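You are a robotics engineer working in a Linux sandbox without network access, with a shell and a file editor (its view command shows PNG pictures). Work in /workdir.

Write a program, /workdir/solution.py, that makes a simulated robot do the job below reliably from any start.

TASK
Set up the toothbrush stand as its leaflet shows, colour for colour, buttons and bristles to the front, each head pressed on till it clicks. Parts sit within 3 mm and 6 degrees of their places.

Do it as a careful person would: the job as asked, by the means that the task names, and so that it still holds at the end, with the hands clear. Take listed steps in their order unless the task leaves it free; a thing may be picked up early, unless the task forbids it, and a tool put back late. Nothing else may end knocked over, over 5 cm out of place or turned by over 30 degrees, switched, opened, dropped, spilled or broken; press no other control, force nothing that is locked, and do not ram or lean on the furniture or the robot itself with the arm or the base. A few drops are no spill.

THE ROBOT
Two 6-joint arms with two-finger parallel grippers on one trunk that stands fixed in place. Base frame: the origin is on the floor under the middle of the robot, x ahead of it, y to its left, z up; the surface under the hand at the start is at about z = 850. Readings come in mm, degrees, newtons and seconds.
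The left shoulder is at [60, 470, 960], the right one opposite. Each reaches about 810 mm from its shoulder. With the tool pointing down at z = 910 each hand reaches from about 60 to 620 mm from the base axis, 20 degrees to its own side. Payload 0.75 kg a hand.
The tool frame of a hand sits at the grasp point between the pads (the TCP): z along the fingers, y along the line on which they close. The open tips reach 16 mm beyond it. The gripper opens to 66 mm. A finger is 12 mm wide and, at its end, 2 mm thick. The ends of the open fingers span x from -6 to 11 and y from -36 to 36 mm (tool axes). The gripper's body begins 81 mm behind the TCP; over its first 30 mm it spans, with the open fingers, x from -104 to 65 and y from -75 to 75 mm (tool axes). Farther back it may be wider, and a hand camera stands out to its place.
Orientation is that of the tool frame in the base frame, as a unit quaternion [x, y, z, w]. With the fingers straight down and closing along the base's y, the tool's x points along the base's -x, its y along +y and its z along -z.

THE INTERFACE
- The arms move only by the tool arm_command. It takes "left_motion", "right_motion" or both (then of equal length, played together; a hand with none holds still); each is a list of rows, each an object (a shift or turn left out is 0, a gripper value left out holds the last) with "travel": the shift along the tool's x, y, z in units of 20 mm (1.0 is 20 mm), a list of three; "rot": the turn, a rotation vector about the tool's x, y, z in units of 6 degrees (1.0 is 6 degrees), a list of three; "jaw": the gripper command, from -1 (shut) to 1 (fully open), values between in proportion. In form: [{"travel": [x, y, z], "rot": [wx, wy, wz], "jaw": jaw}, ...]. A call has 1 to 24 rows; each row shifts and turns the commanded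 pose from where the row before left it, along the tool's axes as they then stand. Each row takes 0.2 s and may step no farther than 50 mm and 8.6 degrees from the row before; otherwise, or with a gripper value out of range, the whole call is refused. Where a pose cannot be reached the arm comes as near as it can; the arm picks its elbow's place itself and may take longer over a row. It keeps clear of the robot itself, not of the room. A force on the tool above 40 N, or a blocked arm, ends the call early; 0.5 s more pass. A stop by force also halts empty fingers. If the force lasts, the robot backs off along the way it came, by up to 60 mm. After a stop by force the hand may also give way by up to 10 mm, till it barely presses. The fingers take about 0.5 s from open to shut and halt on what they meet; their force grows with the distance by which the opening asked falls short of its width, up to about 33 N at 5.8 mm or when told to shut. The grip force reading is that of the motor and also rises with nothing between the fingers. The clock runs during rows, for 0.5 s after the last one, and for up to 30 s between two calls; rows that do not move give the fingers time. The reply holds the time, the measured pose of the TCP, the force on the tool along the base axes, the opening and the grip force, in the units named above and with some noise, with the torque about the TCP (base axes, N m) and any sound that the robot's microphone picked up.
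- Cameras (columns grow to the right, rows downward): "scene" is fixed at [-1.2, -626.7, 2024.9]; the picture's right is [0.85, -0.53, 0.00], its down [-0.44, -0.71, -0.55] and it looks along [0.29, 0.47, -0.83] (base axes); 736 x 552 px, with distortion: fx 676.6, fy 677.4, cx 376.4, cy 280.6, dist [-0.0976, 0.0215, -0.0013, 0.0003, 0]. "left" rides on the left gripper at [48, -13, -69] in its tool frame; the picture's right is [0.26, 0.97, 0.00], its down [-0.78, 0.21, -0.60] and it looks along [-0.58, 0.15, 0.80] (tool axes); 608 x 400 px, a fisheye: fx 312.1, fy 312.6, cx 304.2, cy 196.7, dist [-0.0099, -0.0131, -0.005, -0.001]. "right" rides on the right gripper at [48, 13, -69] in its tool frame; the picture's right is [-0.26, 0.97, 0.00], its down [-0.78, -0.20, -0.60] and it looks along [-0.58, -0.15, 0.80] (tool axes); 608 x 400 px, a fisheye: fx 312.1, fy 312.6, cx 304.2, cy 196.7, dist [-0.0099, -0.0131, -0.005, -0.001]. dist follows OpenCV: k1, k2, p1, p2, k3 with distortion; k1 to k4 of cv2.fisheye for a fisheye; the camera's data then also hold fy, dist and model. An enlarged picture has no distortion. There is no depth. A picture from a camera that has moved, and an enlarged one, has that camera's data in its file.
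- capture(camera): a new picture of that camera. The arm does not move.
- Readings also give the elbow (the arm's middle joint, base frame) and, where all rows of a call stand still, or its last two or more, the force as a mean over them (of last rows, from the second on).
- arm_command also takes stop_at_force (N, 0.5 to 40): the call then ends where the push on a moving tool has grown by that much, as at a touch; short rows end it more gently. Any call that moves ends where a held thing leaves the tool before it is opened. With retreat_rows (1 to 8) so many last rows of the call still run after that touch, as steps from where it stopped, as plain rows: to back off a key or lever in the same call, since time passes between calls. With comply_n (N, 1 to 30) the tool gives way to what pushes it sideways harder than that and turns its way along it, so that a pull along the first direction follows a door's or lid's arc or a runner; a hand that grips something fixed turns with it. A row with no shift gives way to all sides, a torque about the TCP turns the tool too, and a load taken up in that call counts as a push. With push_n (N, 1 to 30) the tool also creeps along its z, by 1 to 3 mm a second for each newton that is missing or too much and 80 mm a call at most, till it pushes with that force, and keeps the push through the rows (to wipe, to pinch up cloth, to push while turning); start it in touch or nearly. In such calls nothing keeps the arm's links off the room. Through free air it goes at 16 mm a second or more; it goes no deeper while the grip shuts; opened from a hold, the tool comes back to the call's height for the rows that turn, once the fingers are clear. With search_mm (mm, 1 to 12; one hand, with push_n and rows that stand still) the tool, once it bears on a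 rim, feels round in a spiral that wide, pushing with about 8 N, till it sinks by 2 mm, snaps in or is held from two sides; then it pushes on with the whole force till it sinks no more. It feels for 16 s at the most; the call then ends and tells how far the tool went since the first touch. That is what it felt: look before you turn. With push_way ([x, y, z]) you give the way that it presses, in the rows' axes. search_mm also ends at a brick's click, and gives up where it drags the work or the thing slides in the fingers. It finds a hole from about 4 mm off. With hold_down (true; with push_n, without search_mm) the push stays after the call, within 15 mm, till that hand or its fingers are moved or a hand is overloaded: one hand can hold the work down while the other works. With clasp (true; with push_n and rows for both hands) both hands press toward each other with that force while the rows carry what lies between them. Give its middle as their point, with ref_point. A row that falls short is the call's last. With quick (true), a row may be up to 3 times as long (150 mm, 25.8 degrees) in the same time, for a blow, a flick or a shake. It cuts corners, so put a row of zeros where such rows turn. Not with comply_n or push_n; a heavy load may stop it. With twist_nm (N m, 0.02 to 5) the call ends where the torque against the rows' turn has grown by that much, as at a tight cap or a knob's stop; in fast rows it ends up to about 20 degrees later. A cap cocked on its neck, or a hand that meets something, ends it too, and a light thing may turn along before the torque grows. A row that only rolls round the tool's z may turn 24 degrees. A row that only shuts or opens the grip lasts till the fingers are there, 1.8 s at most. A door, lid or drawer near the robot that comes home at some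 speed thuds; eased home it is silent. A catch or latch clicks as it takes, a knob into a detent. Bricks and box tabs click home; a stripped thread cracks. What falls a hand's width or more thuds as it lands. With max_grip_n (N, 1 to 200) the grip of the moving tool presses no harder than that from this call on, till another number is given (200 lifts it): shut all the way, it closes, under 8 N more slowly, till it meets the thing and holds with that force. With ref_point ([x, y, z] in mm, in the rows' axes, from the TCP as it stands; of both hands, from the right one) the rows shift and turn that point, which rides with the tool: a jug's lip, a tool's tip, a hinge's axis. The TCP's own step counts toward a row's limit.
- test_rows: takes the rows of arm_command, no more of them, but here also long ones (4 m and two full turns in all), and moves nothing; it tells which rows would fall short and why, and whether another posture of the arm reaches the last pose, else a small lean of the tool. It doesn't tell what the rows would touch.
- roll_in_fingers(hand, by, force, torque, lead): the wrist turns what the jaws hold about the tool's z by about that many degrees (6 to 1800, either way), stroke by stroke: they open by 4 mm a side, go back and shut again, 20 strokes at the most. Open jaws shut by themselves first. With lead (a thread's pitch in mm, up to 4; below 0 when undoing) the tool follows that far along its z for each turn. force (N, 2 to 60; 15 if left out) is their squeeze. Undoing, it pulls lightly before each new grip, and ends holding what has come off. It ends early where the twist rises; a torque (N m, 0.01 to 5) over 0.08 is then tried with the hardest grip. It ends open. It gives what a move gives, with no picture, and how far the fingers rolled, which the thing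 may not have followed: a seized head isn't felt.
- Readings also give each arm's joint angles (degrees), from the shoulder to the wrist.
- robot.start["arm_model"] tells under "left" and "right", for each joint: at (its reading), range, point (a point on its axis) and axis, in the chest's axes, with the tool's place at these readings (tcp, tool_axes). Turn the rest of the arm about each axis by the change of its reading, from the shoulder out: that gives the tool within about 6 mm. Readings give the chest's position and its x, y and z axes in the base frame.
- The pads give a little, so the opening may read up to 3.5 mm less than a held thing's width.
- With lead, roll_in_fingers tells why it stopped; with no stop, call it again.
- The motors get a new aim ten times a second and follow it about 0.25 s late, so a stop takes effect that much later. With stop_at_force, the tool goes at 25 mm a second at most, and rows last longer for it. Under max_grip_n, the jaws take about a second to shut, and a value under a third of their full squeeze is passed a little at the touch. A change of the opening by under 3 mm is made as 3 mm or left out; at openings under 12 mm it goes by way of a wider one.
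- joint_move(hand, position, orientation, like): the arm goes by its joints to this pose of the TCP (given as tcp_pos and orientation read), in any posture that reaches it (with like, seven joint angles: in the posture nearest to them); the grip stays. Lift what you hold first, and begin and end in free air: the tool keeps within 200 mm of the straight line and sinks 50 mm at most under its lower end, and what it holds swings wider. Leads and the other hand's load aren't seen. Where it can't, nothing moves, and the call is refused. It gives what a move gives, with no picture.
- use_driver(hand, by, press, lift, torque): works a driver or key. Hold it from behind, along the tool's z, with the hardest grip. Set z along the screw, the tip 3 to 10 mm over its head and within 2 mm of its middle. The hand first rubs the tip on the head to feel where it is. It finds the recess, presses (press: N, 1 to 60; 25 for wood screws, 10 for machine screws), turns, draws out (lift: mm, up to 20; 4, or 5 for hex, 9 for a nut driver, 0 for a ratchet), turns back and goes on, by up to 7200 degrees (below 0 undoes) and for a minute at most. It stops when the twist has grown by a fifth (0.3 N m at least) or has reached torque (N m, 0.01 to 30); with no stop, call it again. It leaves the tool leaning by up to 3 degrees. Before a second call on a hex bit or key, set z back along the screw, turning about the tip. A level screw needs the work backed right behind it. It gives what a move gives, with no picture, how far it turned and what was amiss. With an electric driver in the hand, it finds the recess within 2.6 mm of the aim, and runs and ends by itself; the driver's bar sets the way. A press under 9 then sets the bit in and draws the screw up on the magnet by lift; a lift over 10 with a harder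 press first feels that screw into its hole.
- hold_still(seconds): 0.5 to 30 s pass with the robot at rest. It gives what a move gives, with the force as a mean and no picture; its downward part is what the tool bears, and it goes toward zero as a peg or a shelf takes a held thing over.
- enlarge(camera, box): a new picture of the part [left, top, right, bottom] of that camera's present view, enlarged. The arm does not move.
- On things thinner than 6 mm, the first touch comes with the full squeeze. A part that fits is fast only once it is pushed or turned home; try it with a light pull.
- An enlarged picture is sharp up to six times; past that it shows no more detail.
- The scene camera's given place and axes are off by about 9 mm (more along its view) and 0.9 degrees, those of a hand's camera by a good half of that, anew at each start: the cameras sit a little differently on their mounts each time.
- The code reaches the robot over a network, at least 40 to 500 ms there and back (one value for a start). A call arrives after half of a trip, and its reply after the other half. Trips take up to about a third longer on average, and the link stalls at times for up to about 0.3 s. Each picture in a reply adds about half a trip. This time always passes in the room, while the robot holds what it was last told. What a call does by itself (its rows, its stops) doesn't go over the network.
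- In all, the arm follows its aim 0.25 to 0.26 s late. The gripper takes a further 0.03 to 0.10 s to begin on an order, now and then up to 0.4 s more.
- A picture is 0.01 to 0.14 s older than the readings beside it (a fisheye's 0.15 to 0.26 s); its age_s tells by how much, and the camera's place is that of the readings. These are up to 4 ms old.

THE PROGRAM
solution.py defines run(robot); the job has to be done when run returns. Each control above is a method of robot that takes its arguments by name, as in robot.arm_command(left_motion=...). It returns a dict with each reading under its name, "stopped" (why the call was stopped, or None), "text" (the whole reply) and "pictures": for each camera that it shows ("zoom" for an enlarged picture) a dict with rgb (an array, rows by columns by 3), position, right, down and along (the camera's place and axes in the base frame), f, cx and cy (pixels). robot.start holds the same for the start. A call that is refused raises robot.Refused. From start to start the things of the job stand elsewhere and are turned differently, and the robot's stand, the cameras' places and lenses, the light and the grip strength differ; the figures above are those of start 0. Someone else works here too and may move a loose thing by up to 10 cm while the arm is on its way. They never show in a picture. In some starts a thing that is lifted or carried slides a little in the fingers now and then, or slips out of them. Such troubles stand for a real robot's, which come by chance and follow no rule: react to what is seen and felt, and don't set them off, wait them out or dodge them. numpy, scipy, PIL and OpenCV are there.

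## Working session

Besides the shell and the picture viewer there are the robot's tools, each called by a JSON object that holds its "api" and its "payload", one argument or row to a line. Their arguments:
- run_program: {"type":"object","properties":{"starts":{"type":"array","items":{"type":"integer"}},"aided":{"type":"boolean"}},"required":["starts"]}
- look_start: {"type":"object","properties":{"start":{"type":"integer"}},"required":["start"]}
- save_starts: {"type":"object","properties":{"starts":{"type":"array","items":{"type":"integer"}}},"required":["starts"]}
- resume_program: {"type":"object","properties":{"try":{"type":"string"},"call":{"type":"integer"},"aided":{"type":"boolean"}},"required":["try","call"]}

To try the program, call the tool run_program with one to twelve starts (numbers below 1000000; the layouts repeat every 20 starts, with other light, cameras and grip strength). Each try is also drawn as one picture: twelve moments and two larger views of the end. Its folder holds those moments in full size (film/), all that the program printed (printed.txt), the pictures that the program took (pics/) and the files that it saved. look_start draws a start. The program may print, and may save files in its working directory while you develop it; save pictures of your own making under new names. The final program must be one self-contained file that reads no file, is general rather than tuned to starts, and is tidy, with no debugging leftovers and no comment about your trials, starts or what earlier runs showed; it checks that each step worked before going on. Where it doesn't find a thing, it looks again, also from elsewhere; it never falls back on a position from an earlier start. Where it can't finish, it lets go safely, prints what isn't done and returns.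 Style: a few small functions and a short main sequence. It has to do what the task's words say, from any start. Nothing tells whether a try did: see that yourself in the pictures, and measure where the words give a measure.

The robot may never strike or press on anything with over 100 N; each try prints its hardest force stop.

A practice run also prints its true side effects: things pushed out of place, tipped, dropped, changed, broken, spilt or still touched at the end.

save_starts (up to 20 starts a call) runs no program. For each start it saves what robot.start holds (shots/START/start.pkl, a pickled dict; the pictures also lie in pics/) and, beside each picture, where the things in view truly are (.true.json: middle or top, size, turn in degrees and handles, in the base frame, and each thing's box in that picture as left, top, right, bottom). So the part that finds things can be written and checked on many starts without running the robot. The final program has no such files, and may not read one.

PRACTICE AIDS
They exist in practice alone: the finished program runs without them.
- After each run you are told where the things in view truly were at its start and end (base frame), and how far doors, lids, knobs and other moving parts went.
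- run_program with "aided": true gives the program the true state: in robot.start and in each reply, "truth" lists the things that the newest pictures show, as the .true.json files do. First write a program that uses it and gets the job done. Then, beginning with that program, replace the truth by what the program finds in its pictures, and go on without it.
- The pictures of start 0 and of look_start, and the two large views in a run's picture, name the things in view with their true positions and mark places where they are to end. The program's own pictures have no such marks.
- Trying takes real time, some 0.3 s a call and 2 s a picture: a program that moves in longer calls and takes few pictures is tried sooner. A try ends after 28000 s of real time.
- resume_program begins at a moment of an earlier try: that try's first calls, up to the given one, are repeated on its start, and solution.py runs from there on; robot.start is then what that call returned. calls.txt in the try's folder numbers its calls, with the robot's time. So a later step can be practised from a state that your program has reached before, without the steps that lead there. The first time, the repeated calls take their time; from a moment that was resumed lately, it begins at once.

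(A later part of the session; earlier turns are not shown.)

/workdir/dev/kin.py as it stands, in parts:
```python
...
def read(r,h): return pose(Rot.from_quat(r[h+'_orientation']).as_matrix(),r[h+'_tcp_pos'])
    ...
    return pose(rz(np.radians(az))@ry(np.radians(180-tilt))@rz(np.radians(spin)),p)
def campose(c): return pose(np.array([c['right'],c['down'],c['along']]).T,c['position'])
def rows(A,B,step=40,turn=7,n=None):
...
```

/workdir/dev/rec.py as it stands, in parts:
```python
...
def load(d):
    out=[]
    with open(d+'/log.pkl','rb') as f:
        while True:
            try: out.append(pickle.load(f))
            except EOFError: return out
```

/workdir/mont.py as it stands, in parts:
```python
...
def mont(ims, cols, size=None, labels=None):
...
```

View /workdir/tmp/m1.png

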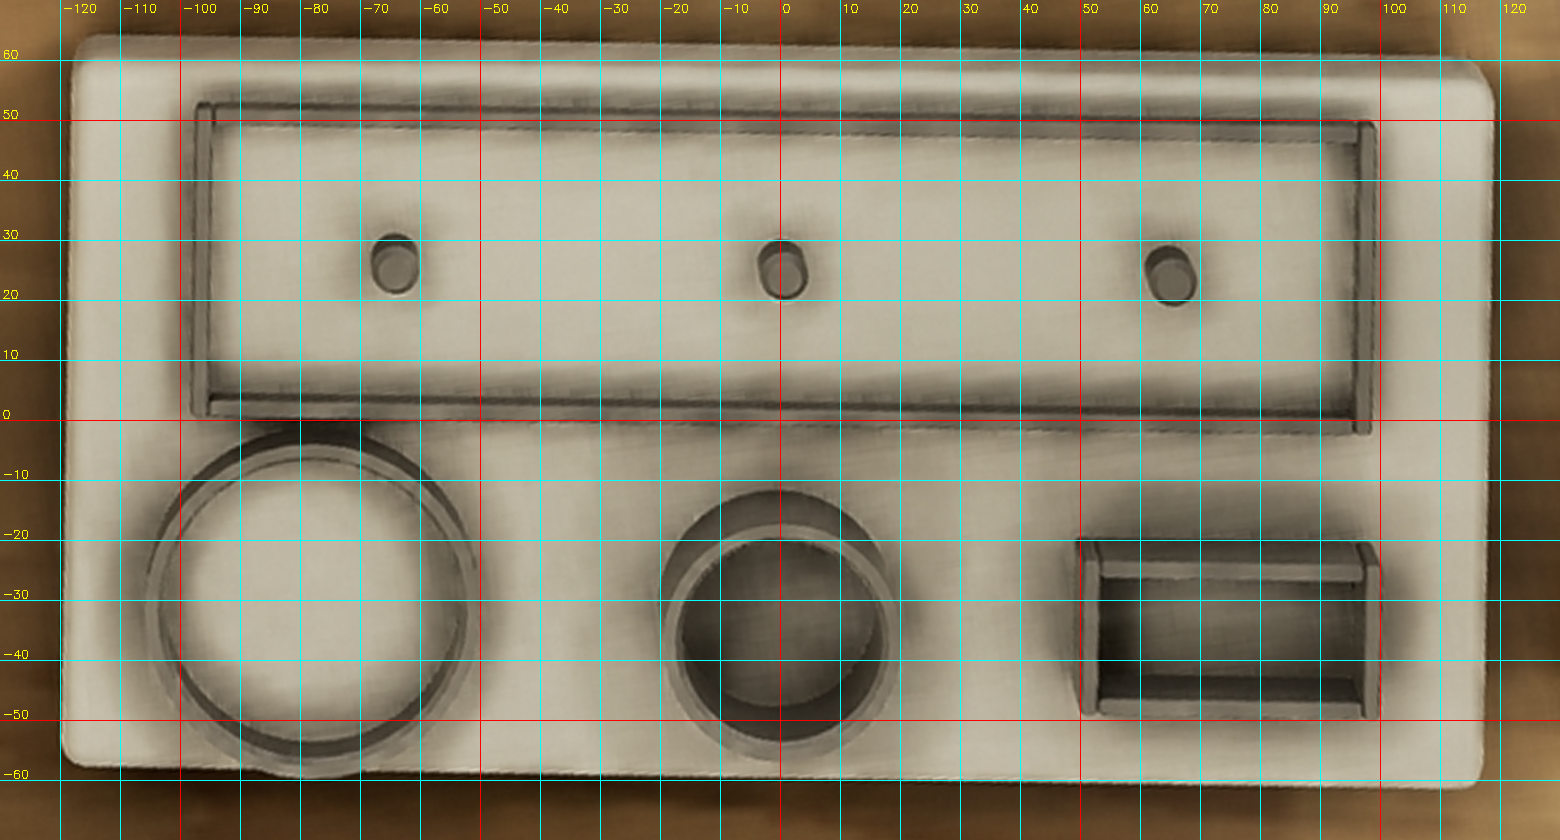

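```bash
cd /workdir; mkdir -p src; cat > src/a_geo.py <<'EOF'
import itertools

import cv2
import numpy as np
from scipy.linalg import block_diag
from scipy.spatial import ConvexHull
from scipy.spatial.transform import Rotation

DEG = np.pi / 180
UP = np.array([0.0, 0.0, 1.0])
TABLE = 850.0


# ---------------------------------------------------------------- poses

def rot(vector):
    return cv2.Rodrigues(np.asarray(vector, float))[0]


def ry(a):
    c, s = np.cos(a), np.sin(a)
    return np.array([[c, 0, s], [0, 1, 0], [-s, 0, c]])


def rz(a):
    c, s = np.cos(a), np.sin(a)
    return np.array([[c, -s, 0], [s, c, 0], [0, 0, 1]])


def rotvec(T):
    return Rotation.from_matrix(T[:3, :3]).as_rotvec()


def pose(R=np.eye(3), p=(0, 0, 0)):
    T = np.eye(4)
    T[:3, :3], T[:3, 3] = R, p
    return T


def shift(x=0.0, y=0.0, z=0.0):
    return pose(p=(x, y, z))


def inv(T):
    return pose(T[:3, :3].T, -T[:3, :3].T @ T[:3, 3])


def apply(T, points):
    return np.asarray(points, float) @ T[:3, :3].T + T[:3, 3]


def nudged(T, d):
    """T shifted by d[:3] and turned by d[3:], both in its own axes."""
    return T @ pose(rot(d[3:]), d[:3])


def offset(A, B):
    """The nudge that takes A to B."""
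    D = inv(A) @ B
    return np.r_[D[:3, 3], rotvec(D)]


def norm(v):
    return np.linalg.norm(v, axis=-1)


def wrap(angle, period=2 * np.pi):
    return (angle + period / 2) % period - period / 2


def heading(v):
    return np.arctan2(v[1], v[0])


def lean(T):
    return np.arccos(np.clip(T[2, 2], -1, 1))

EOF
cat > src/b_solid.py <<'EOF'
from a_geo import *  # DEV

# ---------------------------------------------------------------- solids

class Solid:
    """The convex hull of some points, less any convex hollows."""

    def __init__(self, points, holes=(), colour=None, creases=True):
        self.points, self.colour = np.array(points, float), colour
        self.holes = [Solid(h) for h in holes]
        hull = ConvexHull(self.points)
        faces = hull.equations
        self.planes = np.unique(faces.round(6), axis=0)
        self.middle = (self.points.min(0) + self.points.max(0)) / 2
        self.radius = norm(self.points - self.middle).max()
        a, b = np.repeat(np.arange(len(faces)), 3), hull.neighbors.ravel()
        bend = (faces[a, :3] * faces[b, :3]).sum(1)
        real = (a < b) & (bend < 0.999999)
        self.ends = hull.simplices[:, [[1, 2], [2, 0], [0, 1]]].reshape(-1, 2)[real]
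        self.sides = np.stack([faces[a[real]], faces[b[real]]], 1)
        self.sharp = (bend[real] < 0.6) & creases

    def span(self, starts, rays, grow):
        """The stretch of each ray that lies in the hull."""
        gap = starts @ self.planes[:, :3].T + self.planes[:, 3] - grow
        rate = rays @ self.planes[:, :3].T + 1e-12
        t = -gap / rate
        return np.where(rate < 0, t, 0).max(1).clip(0), np.where(rate > 0, t, 1).min(1).clip(None, 1)

    def hides(self, starts, rays, grow):
        t = (((self.middle - starts) * rays).sum(1) / (rays * rays).sum(1)).clip(0, 1)
        hit = norm(starts + t[:, None] * rays - self.middle) < self.radius + grow
        if hit.any():
            starts, rays = starts[hit], rays[hit]
            enter, leave = self.span(starts, rays, grow)
            solid = leave > enter
            for hole in self.holes:
                first, last = hole.span(starts, rays, 0.05 - min(grow, 0))
                solid &= (first > enter) | (last < leave)
            hit[hit] = solid
        return hit

    def distance(self, points):
        return (points @ self.planes[:, :3].T + self.planes[:, 3]).max(-1)


class Shape:
    """A rigid thing made of solids."""

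    def __init__(self, *solids):
        self.solids = solids
        self.points = np.vstack([s.points for s in solids])
        self.low, self.high = self.points.min(0), self.points.max(0)
        self.middle = (self.low + self.high) / 2
        self.radius = norm(self.points - self.middle).max()
        parts = [(s, 1) for s in solids] + [(h, -1) for s in solids for h in s.holes]
        self.ends = np.vstack([s.points[s.ends] for s, _ in parts])
        self.sides = np.vstack([s.sides for s, _ in parts])
        self.sharp = np.hstack([s.sharp for s, _ in parts])
        self.outer = np.hstack([np.full(len(s.ends), sign > 0) for s, sign in parts])
        self.colour = np.hstack([np.full(len(s.ends), s.colour or "") for s, _ in parts])

    def hides(self, points, eye, grow=-0.12):
        hidden = np.zeros(len(points), bool)
        for solid in self.solids:
            hidden |= solid.hides(points, eye - points, grow)
        return hidden

    def distance(self, points):
        return np.min([s.distance(points) for s in self.solids], 0)


def lathe(*profile, at=(0, 0), n=36):
    """Points of a turned body; the profile lists (radius, height)."""
    a = np.arange(n) * 2 * np.pi / n
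    return np.vstack([np.c_[at[0] + r * np.cos(a), at[1] + r * np.sin(a), np.full(n, z)] for r, z in profile])


def block(x, y, z0, z1, at=(0, 0), fillet=0.0):
    """Points of a box with half sizes x and y."""
    signs = np.array(list(itertools.product((-1, 1), repeat=3)))
    corners = signs * (np.array([x, y, (z1 - z0) / 2]) - fillet) + (*at, (z0 + z1) / 2)
    if not fillet:
        return corners
    arc = np.array([v for v in itertools.product(range(4), repeat=3) if sum(v) == 3])
    return (corners[:, None] + fillet * signs[:, None] * arc / norm(arc)[:, None]).reshape(-1, 3)

EOF
cat > src/d_see.py <<'EOF'
from b_solid import *  # DEV

# ---------------------------------------------------------------- pictures

class Picture:
    """A picture with its lens, and the edges in it."""

    def __init__(self, data):
        self.rgb = data["rgb"]
        self.place = pose(np.array([data["right"], data["down"], data["along"]]).T, data["position"])
        self.place[:3, :3] = rot(rotvec(self.place))
        self.model, self.dist = data.get("model"), data.get("dist")
        self.focal = np.array([data["f"], data.get("fy", data["f"])])
        self.centre = np.array([data["cx"], data["cy"]])
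        self.size = np.array(self.rgb.shape[1::-1])
        level = np.log(self.rgb.astype(np.float32) + 16)
        self.tones = level @ np.float32([[0.3, 0.9, -0.45], [0.5, -0.9, -0.45], [0.2, 0, 0.9]])
        self.cache = {}

    def project(self, points):
        """Pixels of points given in the camera's axes."""
        xy, z = points[..., :2], points[..., 2:]
        if self.model == "fisheye":
            r = norm(xy)[..., None] + 1e-9
            t = np.arctan2(r, z)
            xy = xy / r * t * np.polyval([*self.dist[::-1], 1], np.minimum(t, 1.2) ** 2)
        else:
            xy = xy / np.maximum(z, 1e-3)
            if self.model == "radial":
                xy = xy * np.polyval([*self.dist[1::-1], 1], np.minimum(norm(xy)[..., None], 1) ** 2)
        return self.centre + self.focal * xy

    def rays(self, pixels):
        """Unit directions of pixels in the camera's axes."""
        goal = (np.asarray(pixels, float) - self.centre) / self.focal
        r = t = norm(goal)[..., None] + 1e-9
        if self.model == "fisheye":
            for _ in range(6):
                t = r / np.polyval([*self.dist[::-1], 1], np.minimum(t, 1.2) ** 2)
        else:
            for _ in range(6 * (self.model == "radial")):
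                t = r / np.polyval([*self.dist[1::-1], 1], t ** 2)
            t = np.arctan(t)
        return np.concatenate([goal / r * np.sin(t), np.cos(t)], -1)

    def holds(self, pixels, margin=3):
        inside = ((pixels > margin) & (pixels < self.size - 1 - margin)).all(-1)
        if self.model == "fisheye":
            inside &= norm((pixels - self.centre) / self.focal) < 0.97
        return inside

    def edge_maps(self, level):
        """Edge strength across each of eight directions, spread over 2 ** level pixels."""
        if level not in self.cache:
            step = 2 ** max(level - 1, 0)
            tones = self.tones[::step, ::step] if level < 2 else cv2.GaussianBlur(self.tones, (0, 0), step / 3)[::step, ::step]
            gx, gy = (cv2.Sobel(tones, -1, i, 1 - i, scale=1 / 8) for i in (1, 0))
            xx, xy, yy = ((a * b).sum(2) for a, b in ((gx, gx), (gx, gy), (gy, gy)))
            maps = []
            for a in np.arange(8) * np.pi / 8:
                c, s = np.float32([np.cos(a), np.sin(a)])
                across = c * c * xx + 2 * c * s * xy + s * s * yy
                strength = across / (xx + yy + 0.03 ** 2)
                strength = strength * (across / (xx + yy + 1e-9)) ** 2
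                if level:
                    strength = cv2.dilate(strength, np.ones((3, 3), np.uint8))
                maps.append(cv2.GaussianBlur(strength, (0, 0), 1.0 if level else 0.7))
            self.cache[level] = np.array(maps), step
        return self.cache[level]

    def profiles(self, pixels, normals, reach):
        """Edge strength along each normal, in half-pixel steps."""
        steps = np.arange(-2 * reach - 2, 2 * reach + 3) / 2
        tones = 0
        for side in (-1.5, 0, 1.5):
            at = (pixels + side * normals[:, ::-1] * (1, -1))[:, None] + steps[:, None] * normals[:, None]
            tones = tones + cv2.remap(self.tones, at.astype(np.float32), None, cv2.INTER_CUBIC,
                                      borderMode=cv2.BORDER_REPLICATE) / 3
        return steps[1:-1], norm(tones[:, 2:] - tones[:, :-2])


class Outline:
    """Points on the edges of a shape that a picture should show, with the shape at T in the camera's axes."""

    def __init__(self, shape, T, picture, screens=(), count=300):
        eye = inv(T)[:3, 3]
        facing = shape.sides[..., :3] @ eye + shape.sides[..., 3] > 0
        rim = (facing[:, 0] != facing[:, 1]) & shape.outer
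        edges = np.flatnonzero(rim | shape.sharp & (facing[:, 0] | ~shape.outer))
        a, b = shape.ends[edges, 0], shape.ends[edges, 1]
        pieces = np.ceil(norm(b - a) / 8).astype(int)
        edges, part = np.repeat(edges, pieces), np.concatenate([np.arange(n) for n in pieces])
        way = np.repeat((b - a) / pieces[:, None], pieces, 0)
        a = np.repeat(a, pieces, 0) + way * part[:, None]
        ua, ub = picture.project(apply(T, a)), picture.project(apply(T, a + way))
        length = norm(ub - ua) * (picture.holds(ua, -20) & picture.holds(ub, -20) | picture.holds((ua + ub) / 2))
        run = np.cumsum(length)
        self.spacing = max(run[-1] / (2 * count), 1.5)
        at = np.arange(self.spacing / 2, run[-1], self.spacing)
        i = np.searchsorted(run, at)
        points = a[i] + way[i] * (1 - (run[i] - at) / length[i])[:, None]
        seen = picture.holds(picture.project(apply(T, points))) & ~shape.hides(points, eye)
        for other, S, grow in screens:
            if seen.any():
                seen[seen] = ~other.hides(apply(inv(S) @ T, points[seen]), inv(S)[:3, 3], grow)
        self.picture, self.points, self.edge = picture, points[seen], edges[i[seen]]
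        self.way = way[i[seen]] / norm(way[i[seen]])[:, None]
        self.out = shape.sides[self.edge, :, :3].sum(1)
        self.rim, self.colour = rim[self.edge], shape.colour[self.edge]
        self.place(T)

    def place(self, T):
        """Pixels, outward normals and how the pixels move with a nudge of the shape."""
        def pixels(points):
            return self.picture.project(apply(T, points))
        self.pixels = pixels(self.points)
        slope = np.stack([pixels(self.points + 0.01 * e) - self.pixels for e in np.eye(3)], 2) / 0.01
        self.motion = np.concatenate([slope, np.cross(self.points[:, None], slope)], 2)
        along, out = (np.einsum("nij,nj->ni", slope, v) for v in (self.way, self.out))
        normals = along[:, ::-1] * (1, -1) / (norm(along)[:, None] + 1e-9)
        self.normals = normals * np.where((normals * out).sum(1) < 0, -1, 1)[:, None]
        self.rate = np.einsum("ni,nij->nj", self.normals, self.motion)

    def scores(self, nudges, level):
        """How well the outline lies on edges after each nudge."""
        maps, step = self.picture.edge_maps(level)
        some = slice(None, None, len(self.points) // 150 + 1)
        at = (self.pixels[some] + np.tensordot(nudges, self.motion[some], (1, 2))) / step + 0.5
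        u, v = at[..., 0].astype(int).clip(0, maps.shape[2] - 1), at[..., 1].astype(int).clip(0, maps.shape[1] - 1)
        way = np.round(heading(self.normals[some].T) * 8 / np.pi).astype(int) % 8
        return maps[way, v, u].mean(1)

    def misses(self, sigma):
        """Distance along each normal to the likeliest edge, and the trust in it."""
        steps, strength = self.picture.profiles(self.pixels, self.normals, int(np.ceil(2.5 * sigma)))
        left, mid, right = strength[:, :-2], strength[:, 1:-1], strength[:, 2:]
        worth = (mid >= left) * (mid > right) * mid / (mid + 0.06) * np.exp(-0.5 * (steps[1:-1] / sigma) ** 2)
        n, k = np.arange(len(mid)), worth.argmax(1)
        left, mid, right = left[n, k], mid[n, k], right[n, k]
        miss = steps[1:-1][k] + 0.25 * ((left - right) / (left - 2 * mid + right - 1e-9)).clip(-1, 1)
        return miss, (worth[n, k] > 0) * mid ** 2 / (mid ** 2 + 0.04 ** 2)


def root(cov):
    values, vectors = np.linalg.eigh(cov)
    return vectors * np.sqrt(values.clip(0))


def search(shape, T, cov, picture, screens, rng):
    """Coarse to fine search for the pose whose outline lies best on the picture's edges."""
    L, z, spread = root(cov), np.zeros(6), np.eye(6) * 1.4
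    for _ in range(7):
        outline = Outline(shape, nudged(T, L @ z), picture, screens, 150)
        if len(outline.points) < 15:
            break
        reach = np.sqrt(((outline.motion @ L @ spread) ** 2).sum((1, 2)).mean())
        if reach < 1.0:
            break
        level = int(np.clip(np.log2(reach / 2.5) + 0.5, 0, 4))
        steps = np.vstack([np.zeros(6), rng.standard_normal((1500, 6)) @ spread.T])
        merit = outline.scores(steps @ L.T, level) - 0.002 * ((z + steps) ** 2).sum(1)
        best = steps[np.argsort(-merit)[:20]]
        z = z + best[0]
        spread = root(0.5 * (best - best[0]).T @ (best - best[0]) / 19 + 0.08 * spread @ spread.T)
    return z


def refine(shape, T, cov, z, picture, screens):
    """Least squares fit of the outline; gives the nudge, its information and the share of edges found."""
    L = root(cov)
    for n, sigma in enumerate((3.0, 2.0, 1.5, 1.2, 1.0, 1.0)):
        if n % 2 == 0:
            outline = Outline(shape, nudged(T, L @ z), picture, screens)
            if len(outline.points) < 15:
                return None
        outline.place(nudged(T, L @ z))
        miss, trust = outline.misses(sigma)
        A, step = outline.rate @ L, np.zeros(6)
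        scale = picture.focal[0] / norm(apply(T, shape.middle))
        unit = min(outline.spacing / 25, 40 / len(miss)) / (0.35 ** 2 + (0.1 * scale) ** 2)
        for _ in range(3):
            weight = unit * trust / (1 + ((miss - A @ step) / (0.7 * sigma)) ** 2) ** 2
            step = np.linalg.solve(A.T @ (weight[:, None] * A) + np.eye(6), A.T @ (weight * miss) - z)
        z = z + step
    found = (trust * (np.abs(miss - A @ step) < 1.0 + 0.1 * scale)).mean()
    return z, A.T @ (weight[:, None] * A), found, outline

EOF
cat > dev/shapefit.py <<'EOF'
"""dev: refine shape parameters over many views"""
import sys; sys.path[:0]=['/workdir','/workdir/dev','/workdir/src']
from d_see import *
np.set_printoptions(precision=2,suppress=True,linewidth=200)
def draw(pic,items,screens=(),k=2,im=None):
    if im is None: im=cv2.resize(pic.rgb[...,::-1],None,fx=k,fy=k,interpolation=cv2.INTER_CUBIC)
    for shape,T in items:
        o=Outline(shape,T,pic,screens,400)
        if len(o.points)==0: continue
        m,t=o.misses(1.5)
        for u,mm,tt in zip(o.pixels,m,t):
            cv2.circle(im,tuple(np.round(((u+.5)*k-.5)*16).astype(int)),12,(0,255,0) if abs(mm)<1.2 and tt>.3 else (255,0,255),-1,cv2.LINE_AA,4)
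    return im
def crop(im,pic,shape,T,k=2,m=20,size=None):
    u=pic.project(apply(T,shape.points))*k; lo=np.maximum(u.min(0)-m,0).astype(int); hi=(u.max(0)+m).astype(int)
    c=im[lo[1]:hi[1],lo[0]:hi[0]]
    if size and c.size: s=size/max(c.shape[:2]); c=cv2.resize(c,None,fx=s,fy=s,interpolation=cv2.INTER_AREA if s<1 else cv2.INTER_CUBIC)
    return c
def fit(build,P,free,views,sigmas=(4,3,2,1.5,1,1,1),prior=2.):
    """views: dicts pic,T,cov,(screens),(kw). updates P and view['T']"""
    P0=dict(P)
    for v in views: v.setdefault('T0',v['T'].copy())
    for sigma in sigmas:
        H=np.eye(len(free))/prior**2; g=np.array([P0[f]-P[f] for f in free])/prior**2; keep=[]; cache={}
        for v in views:
            key=str(v.get('kw'))
            if key not in cache:
                S=build(P,**v.get('kw',{})); cache[key]=S,[build({**P,f:P[f]+1e-3},**v.get('kw',{})) for f in free]
                ds=[]
                for f,S2 in zip(free,cache[key][1]):
                    parts=lambda S:list(S.solids)+[h for s in S.solids for h in s.holes]
                    ds.append((np.vstack([b.points[a.ends] for a,b in zip(parts(S),parts(S2))])-S.ends)/1e-3)
                cache[key]=S,np.array(ds)
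            S,ds=cache[key]
            o=Outline(S,v['T'],v['pic'],v.get('screens',()),600)
            if len(o.points)<15: keep.append(None); continue
            m,t=o.misses(sigma); e=S.ends[o.edge]; s=(norm(o.points-e[:,0])/norm(e[:,1]-e[:,0]))[:,None]
            B=np.einsum('fnj,nj->nf',ds[:,o.edge,0]*(1-s)+ds[:,o.edge,1]*s,o.rate[:,:3]); L=root(v['cov']); A=o.rate@L
            w=t/(1+(m/sigma)**2)**2*o.spacing/10/.5**2
            z=np.linalg.lstsq(L,offset(v['T0'],v['T']),rcond=None)[0]
            Ai=np.linalg.inv(A.T@(w[:,None]*A)+np.eye(6)); C=A.T@(w[:,None]*B); ga=A.T@(w*m)-z
            H+=B.T@(w[:,None]*B)-C.T@Ai@C; g+=B.T@(w*m)-C.T@Ai@ga; keep.append((Ai,C,ga,L)); v['found']=(t*(abs(m)<1)).mean()
        d=np.linalg.solve(H,g)
        for f,x in zip(free,d): P[f]+=x
        for v,k in zip(views,keep):
            if k: v['T']=nudged(v['T'],k[3]@k[0]@(k[2]-k[1]@d))
    sd=np.sqrt(np.diag(np.linalg.inv(H)))
    print(' '.join(f'{f}={P[f]:.2f}({s:.2f})' for f,s in zip(free,sd)))
def camcov(T,mm,deg):
    "covariance of the object's nudge from camera uncertainty"
    G=np.array([offset(T,inv(nudged(np.eye(4),e*1e-4))@T)/1e-4 for e in np.eye(6)]).T
    return G@np.diag([mm**2]*3+[(deg*DEG)**2]*3)@G.T
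EOF
cat > tmp/base.py <<'EOF'
import sys,pickle,json,time; sys.path[:0]=['/workdir/dev']
from shapefit import *; from mont import mont
P=dict(X=120,Y=60,H=22,F=3,px=66,py=26,pr=4,ph=8,fx=96,fy=23,ft=3,fh=5,cx=-80,cy=-30,cr=26,ct=2.5,ch=8,ty=-32,tr=17,tt=2.5,th=16,lx=76,ly=-32,la=22,lb=10,lt=3,lh=12,pc=.8)
def build(P):
    globals().update(P)
    return Shape(Solid(block(X,Y,0,H,fillet=F),creases=False),
      Solid(block(fx+ft,fy+ft,H,H+fh,(0,py)),[block(fx,fy,H,H+fh,(0,py))]),
      *[Solid(lathe((pr,H),(pr,H+ph-pc),(pr-pc,H+ph),at=(x,py),n=20)) for x in(-px,0,px)],
      Solid(lathe((cr+ct,H),(cr+ct,H+ch),at=(cx,cy)),[lathe((cr,H),(cr,H+ch),at=(cx,cy))]),
      Solid(lathe((tr+tt,H),(tr+tt,H+th),at=(0,ty)),[lathe((tr,H),(tr,H+th),at=(0,ty))]),
      Solid(block(la+lt,lb+lt,H,H+lh,(lx,ly)),[block(la,lb,H,H+lh,(lx,ly))]))
def truth(s,name):
    T=[t for c in('scene','left','right') for t in json.load(open(f'shots/{s%20}/pics/000_{c}.true.json'))['things'] if name in t['name']]
    return [pose(rz(t['yaw']*DEG),[*t['centre'][:2],t['foot_top_z'][0]]) for t in T]
def loadpic(f):
    d=json.load(open(f[:-4]+'.json')); d['rgb']=cv2.imread(f)[...,::-1].copy(); return Picture(d)
if __name__=='__main__':
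    V=[]; S=build(P); rng=np.random.default_rng(0)
    L=[(s,Picture(p)) for s in (10,19,4) for a,q,r,p in pickle.load(open(f'runs/009_start{s}/D.pkl','rb')) if a=='scene' or a=='right_jawzoom' and r['right_gripper_width']>40]
    L+=[(15,loadpic('runs/006_start15/pics/001_zoom.png')),(10,loadpic('runs/004_start10/pics/001_zoom.png'))]
    for s,pic in L:
        T=inv(pic.place)@truth(s,'base')[0]; cov=camcov(T,8,.7 if norm(T[:3,3])>600 else 2.5)
        t=time.time(); z=search(S,T,cov,pic,(),rng); t1=time.time(); z,_,f,o=refine(S,T,cov,z,pic,()); print(s,z,f,t1-t,time.time()-t1)
        V.append(dict(pic=pic,T0=T,T=nudged(T,root(cov)@z),cov=cov))
    fit(build,P,[k for k in P if k not in('X','pc')],V)
    S=build(P); print([round(v['found'],2) for v in V])
    cv2.imwrite('tmp/m1.png',mont([crop(draw(v['pic'],[(S,v['T'])]),v['pic'],S,v['T'],size=900)[:600] for v in V],2))
EOF
python3 tmp/base.py
```

```text
10 [-0.21 -0.69  1.23  1.24  0.31  0.41] 0.7937756 0.12164592742919922 0.02675032615661621
10 [-0.33 -0.85  0.24 -0.91  1.3   0.75] 0.7387771 0.0957343578338623 0.019719362258911133
19 [-0.26  0.58 -1.19  1.34  0.71  0.94] 0.823016 0.12478017807006836 0.021084308624267578
19 [-0.13 -1.66  0.37  0.64 -0.75 -0.12] 0.7822114 0.08510351181030273 0.022510766983032227
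4 [ 0.46 -0.    0.15 -0.25  0.8  -2.56] 0.46031138 0.1063847541809082 0.02399754524230957
4 [-0.4  -0.05  1.54 -0.19  0.21 -0.7 ] 0.6650122 0.08991098403930664 0.02264547348022461
15 [ 0.28 -0.12  0.5   0.36 -0.22 -1.08] 0.86714834 0.12191295623779297 0.018686771392822266
10 [-0.03 -0.52  1.22  1.14  0.31  0.43] 0.8304421 0.1201779842376709 0.020008325576782227
Y=60.59(0.03) H=21.05(0.05) F=3.81(0.09) px=65.02(0.04) py=27.06(0.03) pr=3.95(0.03) ph=7.31(0.08) fx=96.27(0.03) fy=23.09(0.01) ft=2.77(0.01) fh=4.25(0.02) cx=-79.40(0.03) cy=-28.75(0.03) cr=26.20(0.02) ct=1.69(0.03) ch=7.19(0.03) ty=-30.79(0.03) tr=16.64(0.03) tt=3.18(0.03) th=15.23(0.04) lx=75.17(0.03) ly=-30.80(0.03) la=22.10(0.03) lb=10.08(0.02) lt=2.74(0.03) lh=11.32(0.03)
[np.float32(0.88), np.float32(0.89), np.float32(0.91), np.float32(0.8), np.float32(0.41), np.float32(0.77), np.float32(0.9), np.float32(0.9)]
```

View /workdir/tmp/m1.png

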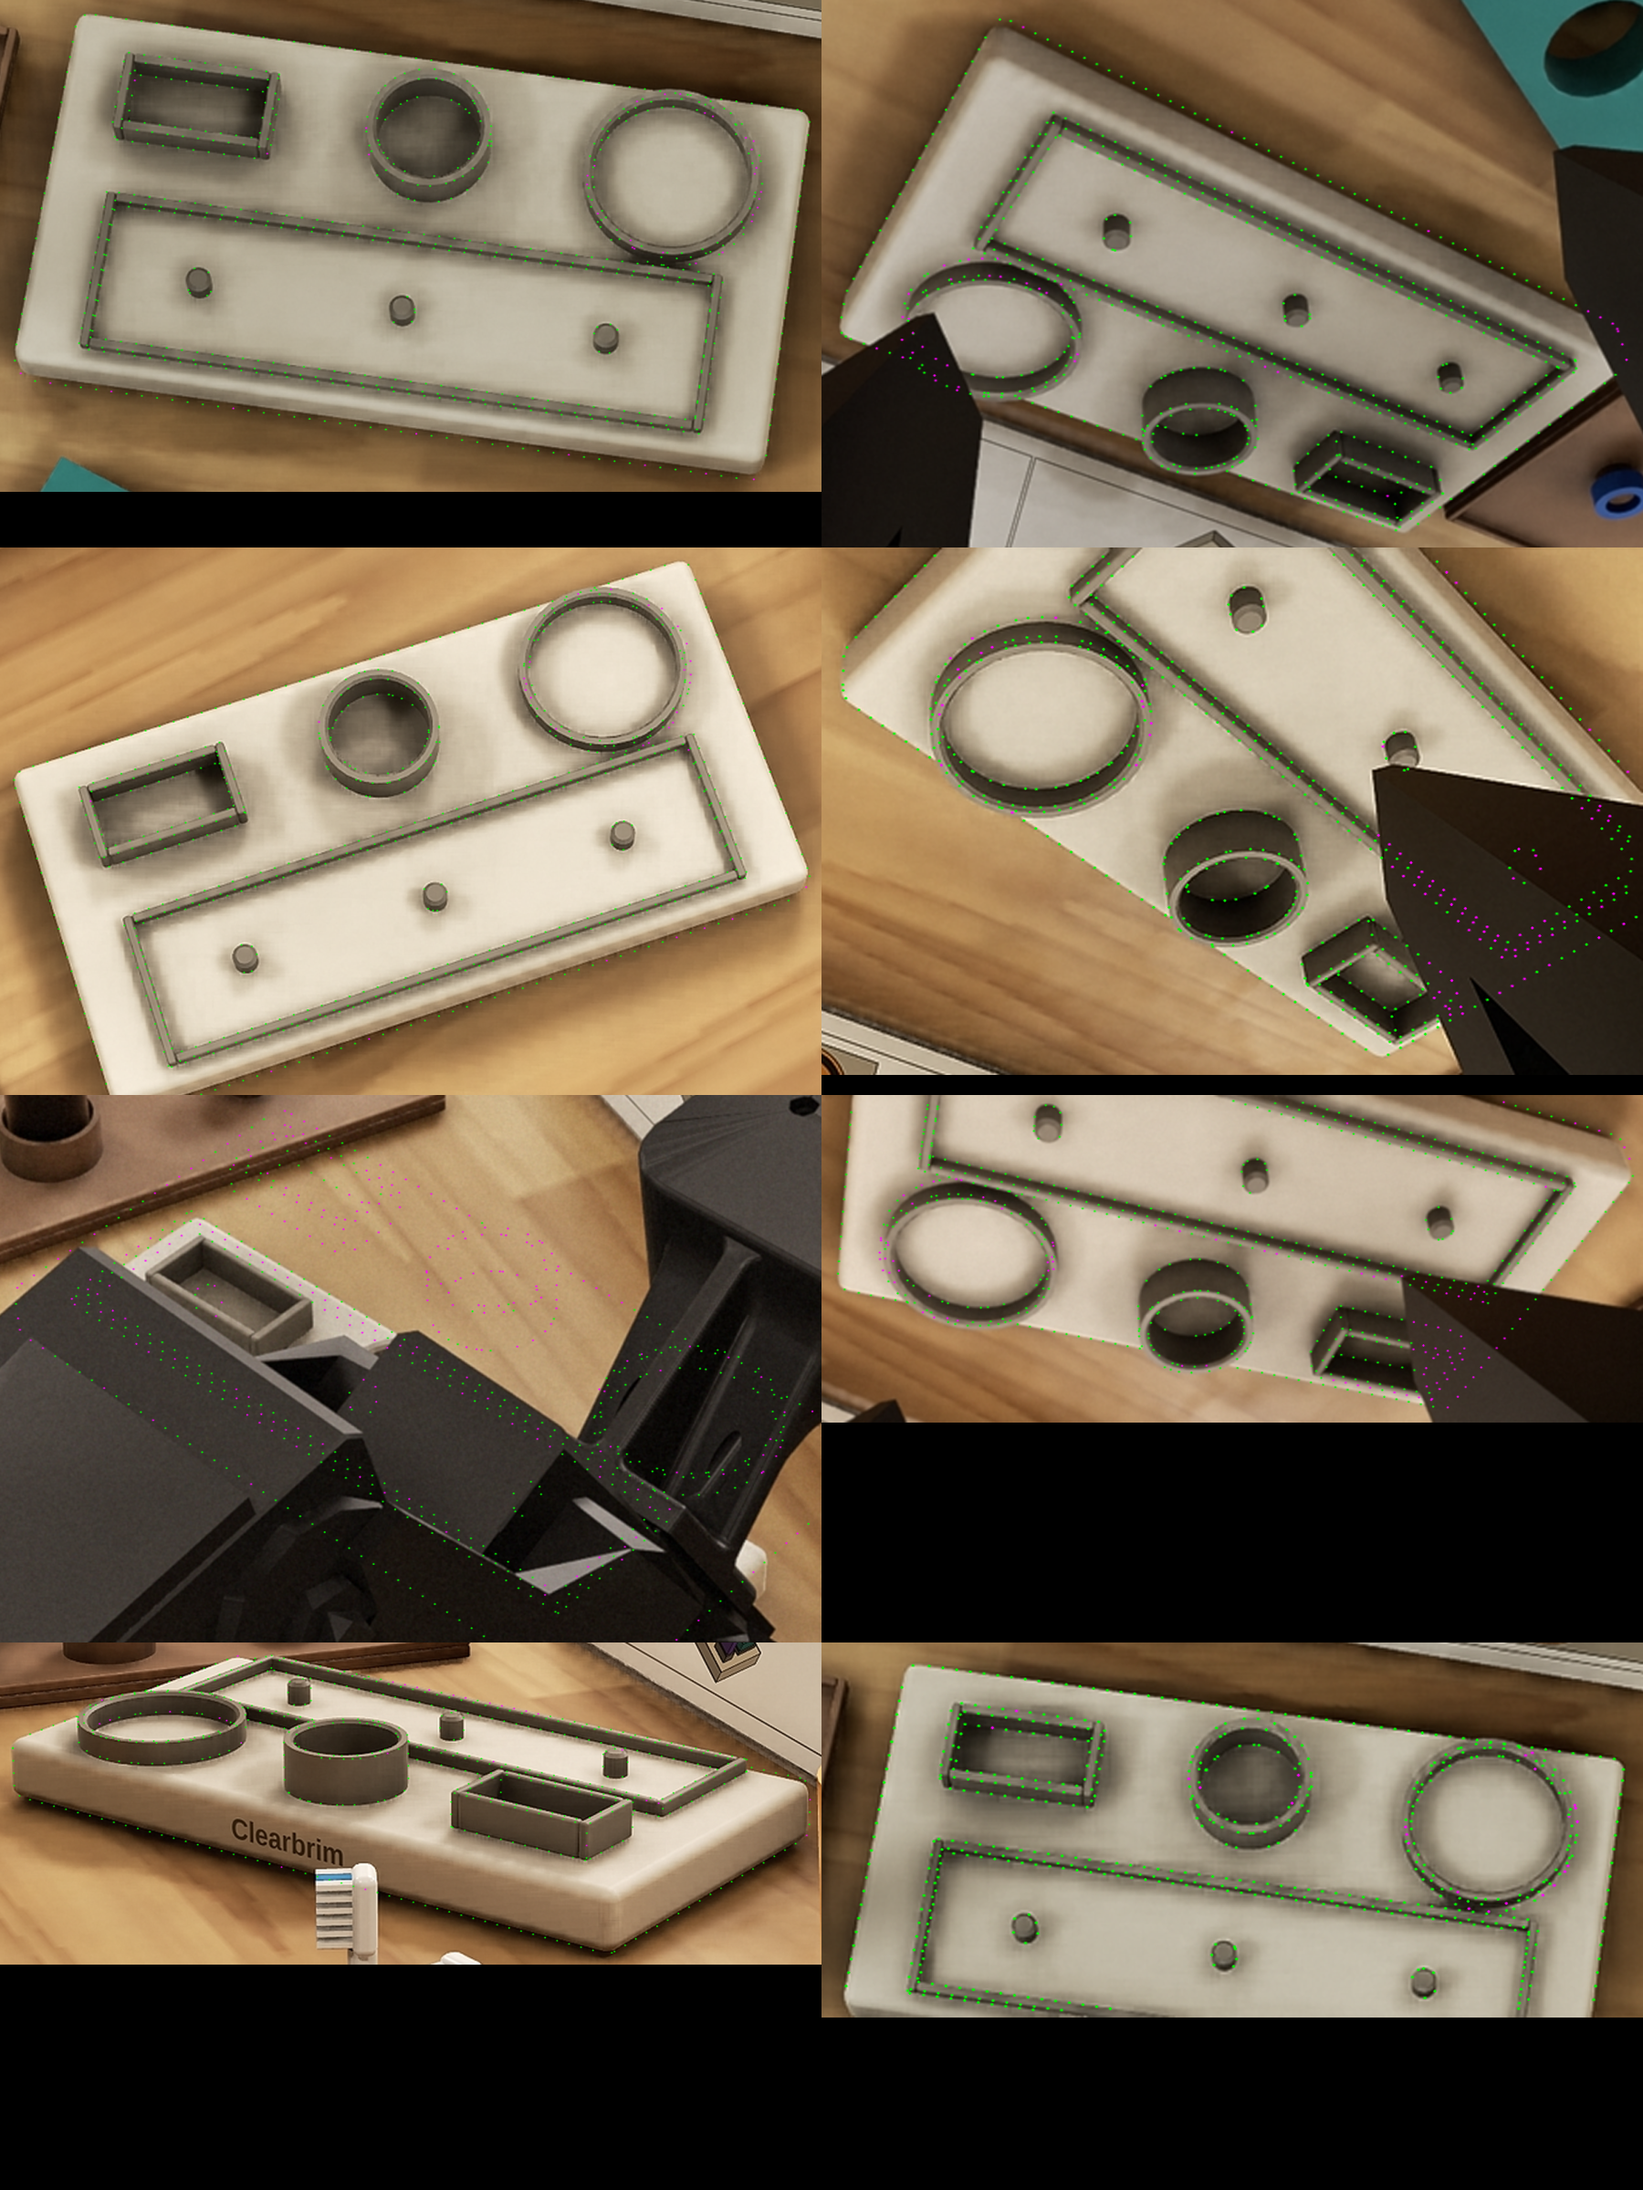

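```bash
cd /workdir; python3 - <<'EOF'
import re
s=open('src/d_see.py').read()
s=s.replace("np.log(self.rgb.astype(np.float32) + 16)","np.log(self.rgb.astype(np.float32) + 30)")
s=s.replace("(worth[n, k] > 0) * mid ** 2 / (mid ** 2 + 0.04 ** 2)","(worth[n, k] > 0) * mid ** 4 / (mid ** 4 + 0.05 ** 4)")
s=s.replace("for side in (-1.5, 0, 1.5):","for side in (-2, 0, 2):")
open('src/d_see.py','w').write(s)
s=open('tmp/base.py').read()
s=s.replace("P=dict(X=120,Y=60,H=22,F=3,px=66,py=26,","P=dict(X=120,Y=60,H=22,z0=3,F=3,px=65,py=26,").replace("block(X,Y,0,H,fillet=F)","block(X,Y,z0,H,fillet=F)").replace("ct=2.5","ct=3").replace("tr=17,tt=2.5","tr=16.6,tt=3").replace("lx=76","lx=75")
s=s.replace("if a=='scene' or","if a=='scene' and s!=4 or").replace("not in('X','pc')],V)","not in('X','pc','H')],V,sigmas=(2,2,1.5,1,1,1,1))").replace("[:600] for v in V],2)","[:500] for v in V[:4]+V[5:]],2)")
open('tmp/base.py','w').write(s)
EOF
python3 tmp/base.py
```

```text
10 [ 0.2  -0.59  1.21  1.2   0.31  0.41] 0.7946204 0.0922539234161377 0.02337503433227539
10 [ 0.02 -0.73  0.25 -1.19  1.29  0.74] 0.7614597 0.08817458152770996 0.020526647567749023
19 [-0.46  0.68 -1.16  1.34  0.7   0.95] 0.8356277 0.12919402122497559 0.021844148635864258
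19 [-0.36 -1.54  0.34  0.59 -0.75 -0.11] 0.7134322 0.08885884284973145 0.019299983978271484
4 [-0.34 -0.39  1.52 -0.17  0.2  -0.69] 0.6637431 0.08982706069946289 0.019890785217285156
15 [-0.42  0.71  0.44  0.65 -0.23 -1.1 ] 0.92833805 0.12877583503723145 0.022039175033569336
10 [-0.   -0.57  1.24  1.16  0.31  0.43] 0.8640625 0.12365078926086426 0.019789457321166992
Y=60.87(0.04) z0=2.98(0.05) F=3.94(0.10) px=64.98(0.04) py=26.73(0.03) pr=3.96(0.03) ph=7.21(0.09) fx=96.16(0.03) fy=23.06(0.01) ft=2.78(0.02) fh=4.29(0.02) cx=-79.53(0.03) cy=-29.34(0.03) cr=26.17(0.02) ct=2.68(0.03) ch=7.18(0.04) ty=-31.09(0.03) tr=16.60(0.03) tt=3.20(0.03) th=15.26(0.04) lx=75.02(0.03) ly=-31.12(0.03) la=22.09(0.03) lb=10.07(0.02) lt=2.76(0.03) lh=11.28(0.04)
[np.float32(0.86), np.float32(0.84), np.float32(0.88), np.float32(0.71), np.float32(0.74), np.float32(0.89), np.float32(0.9)]
```

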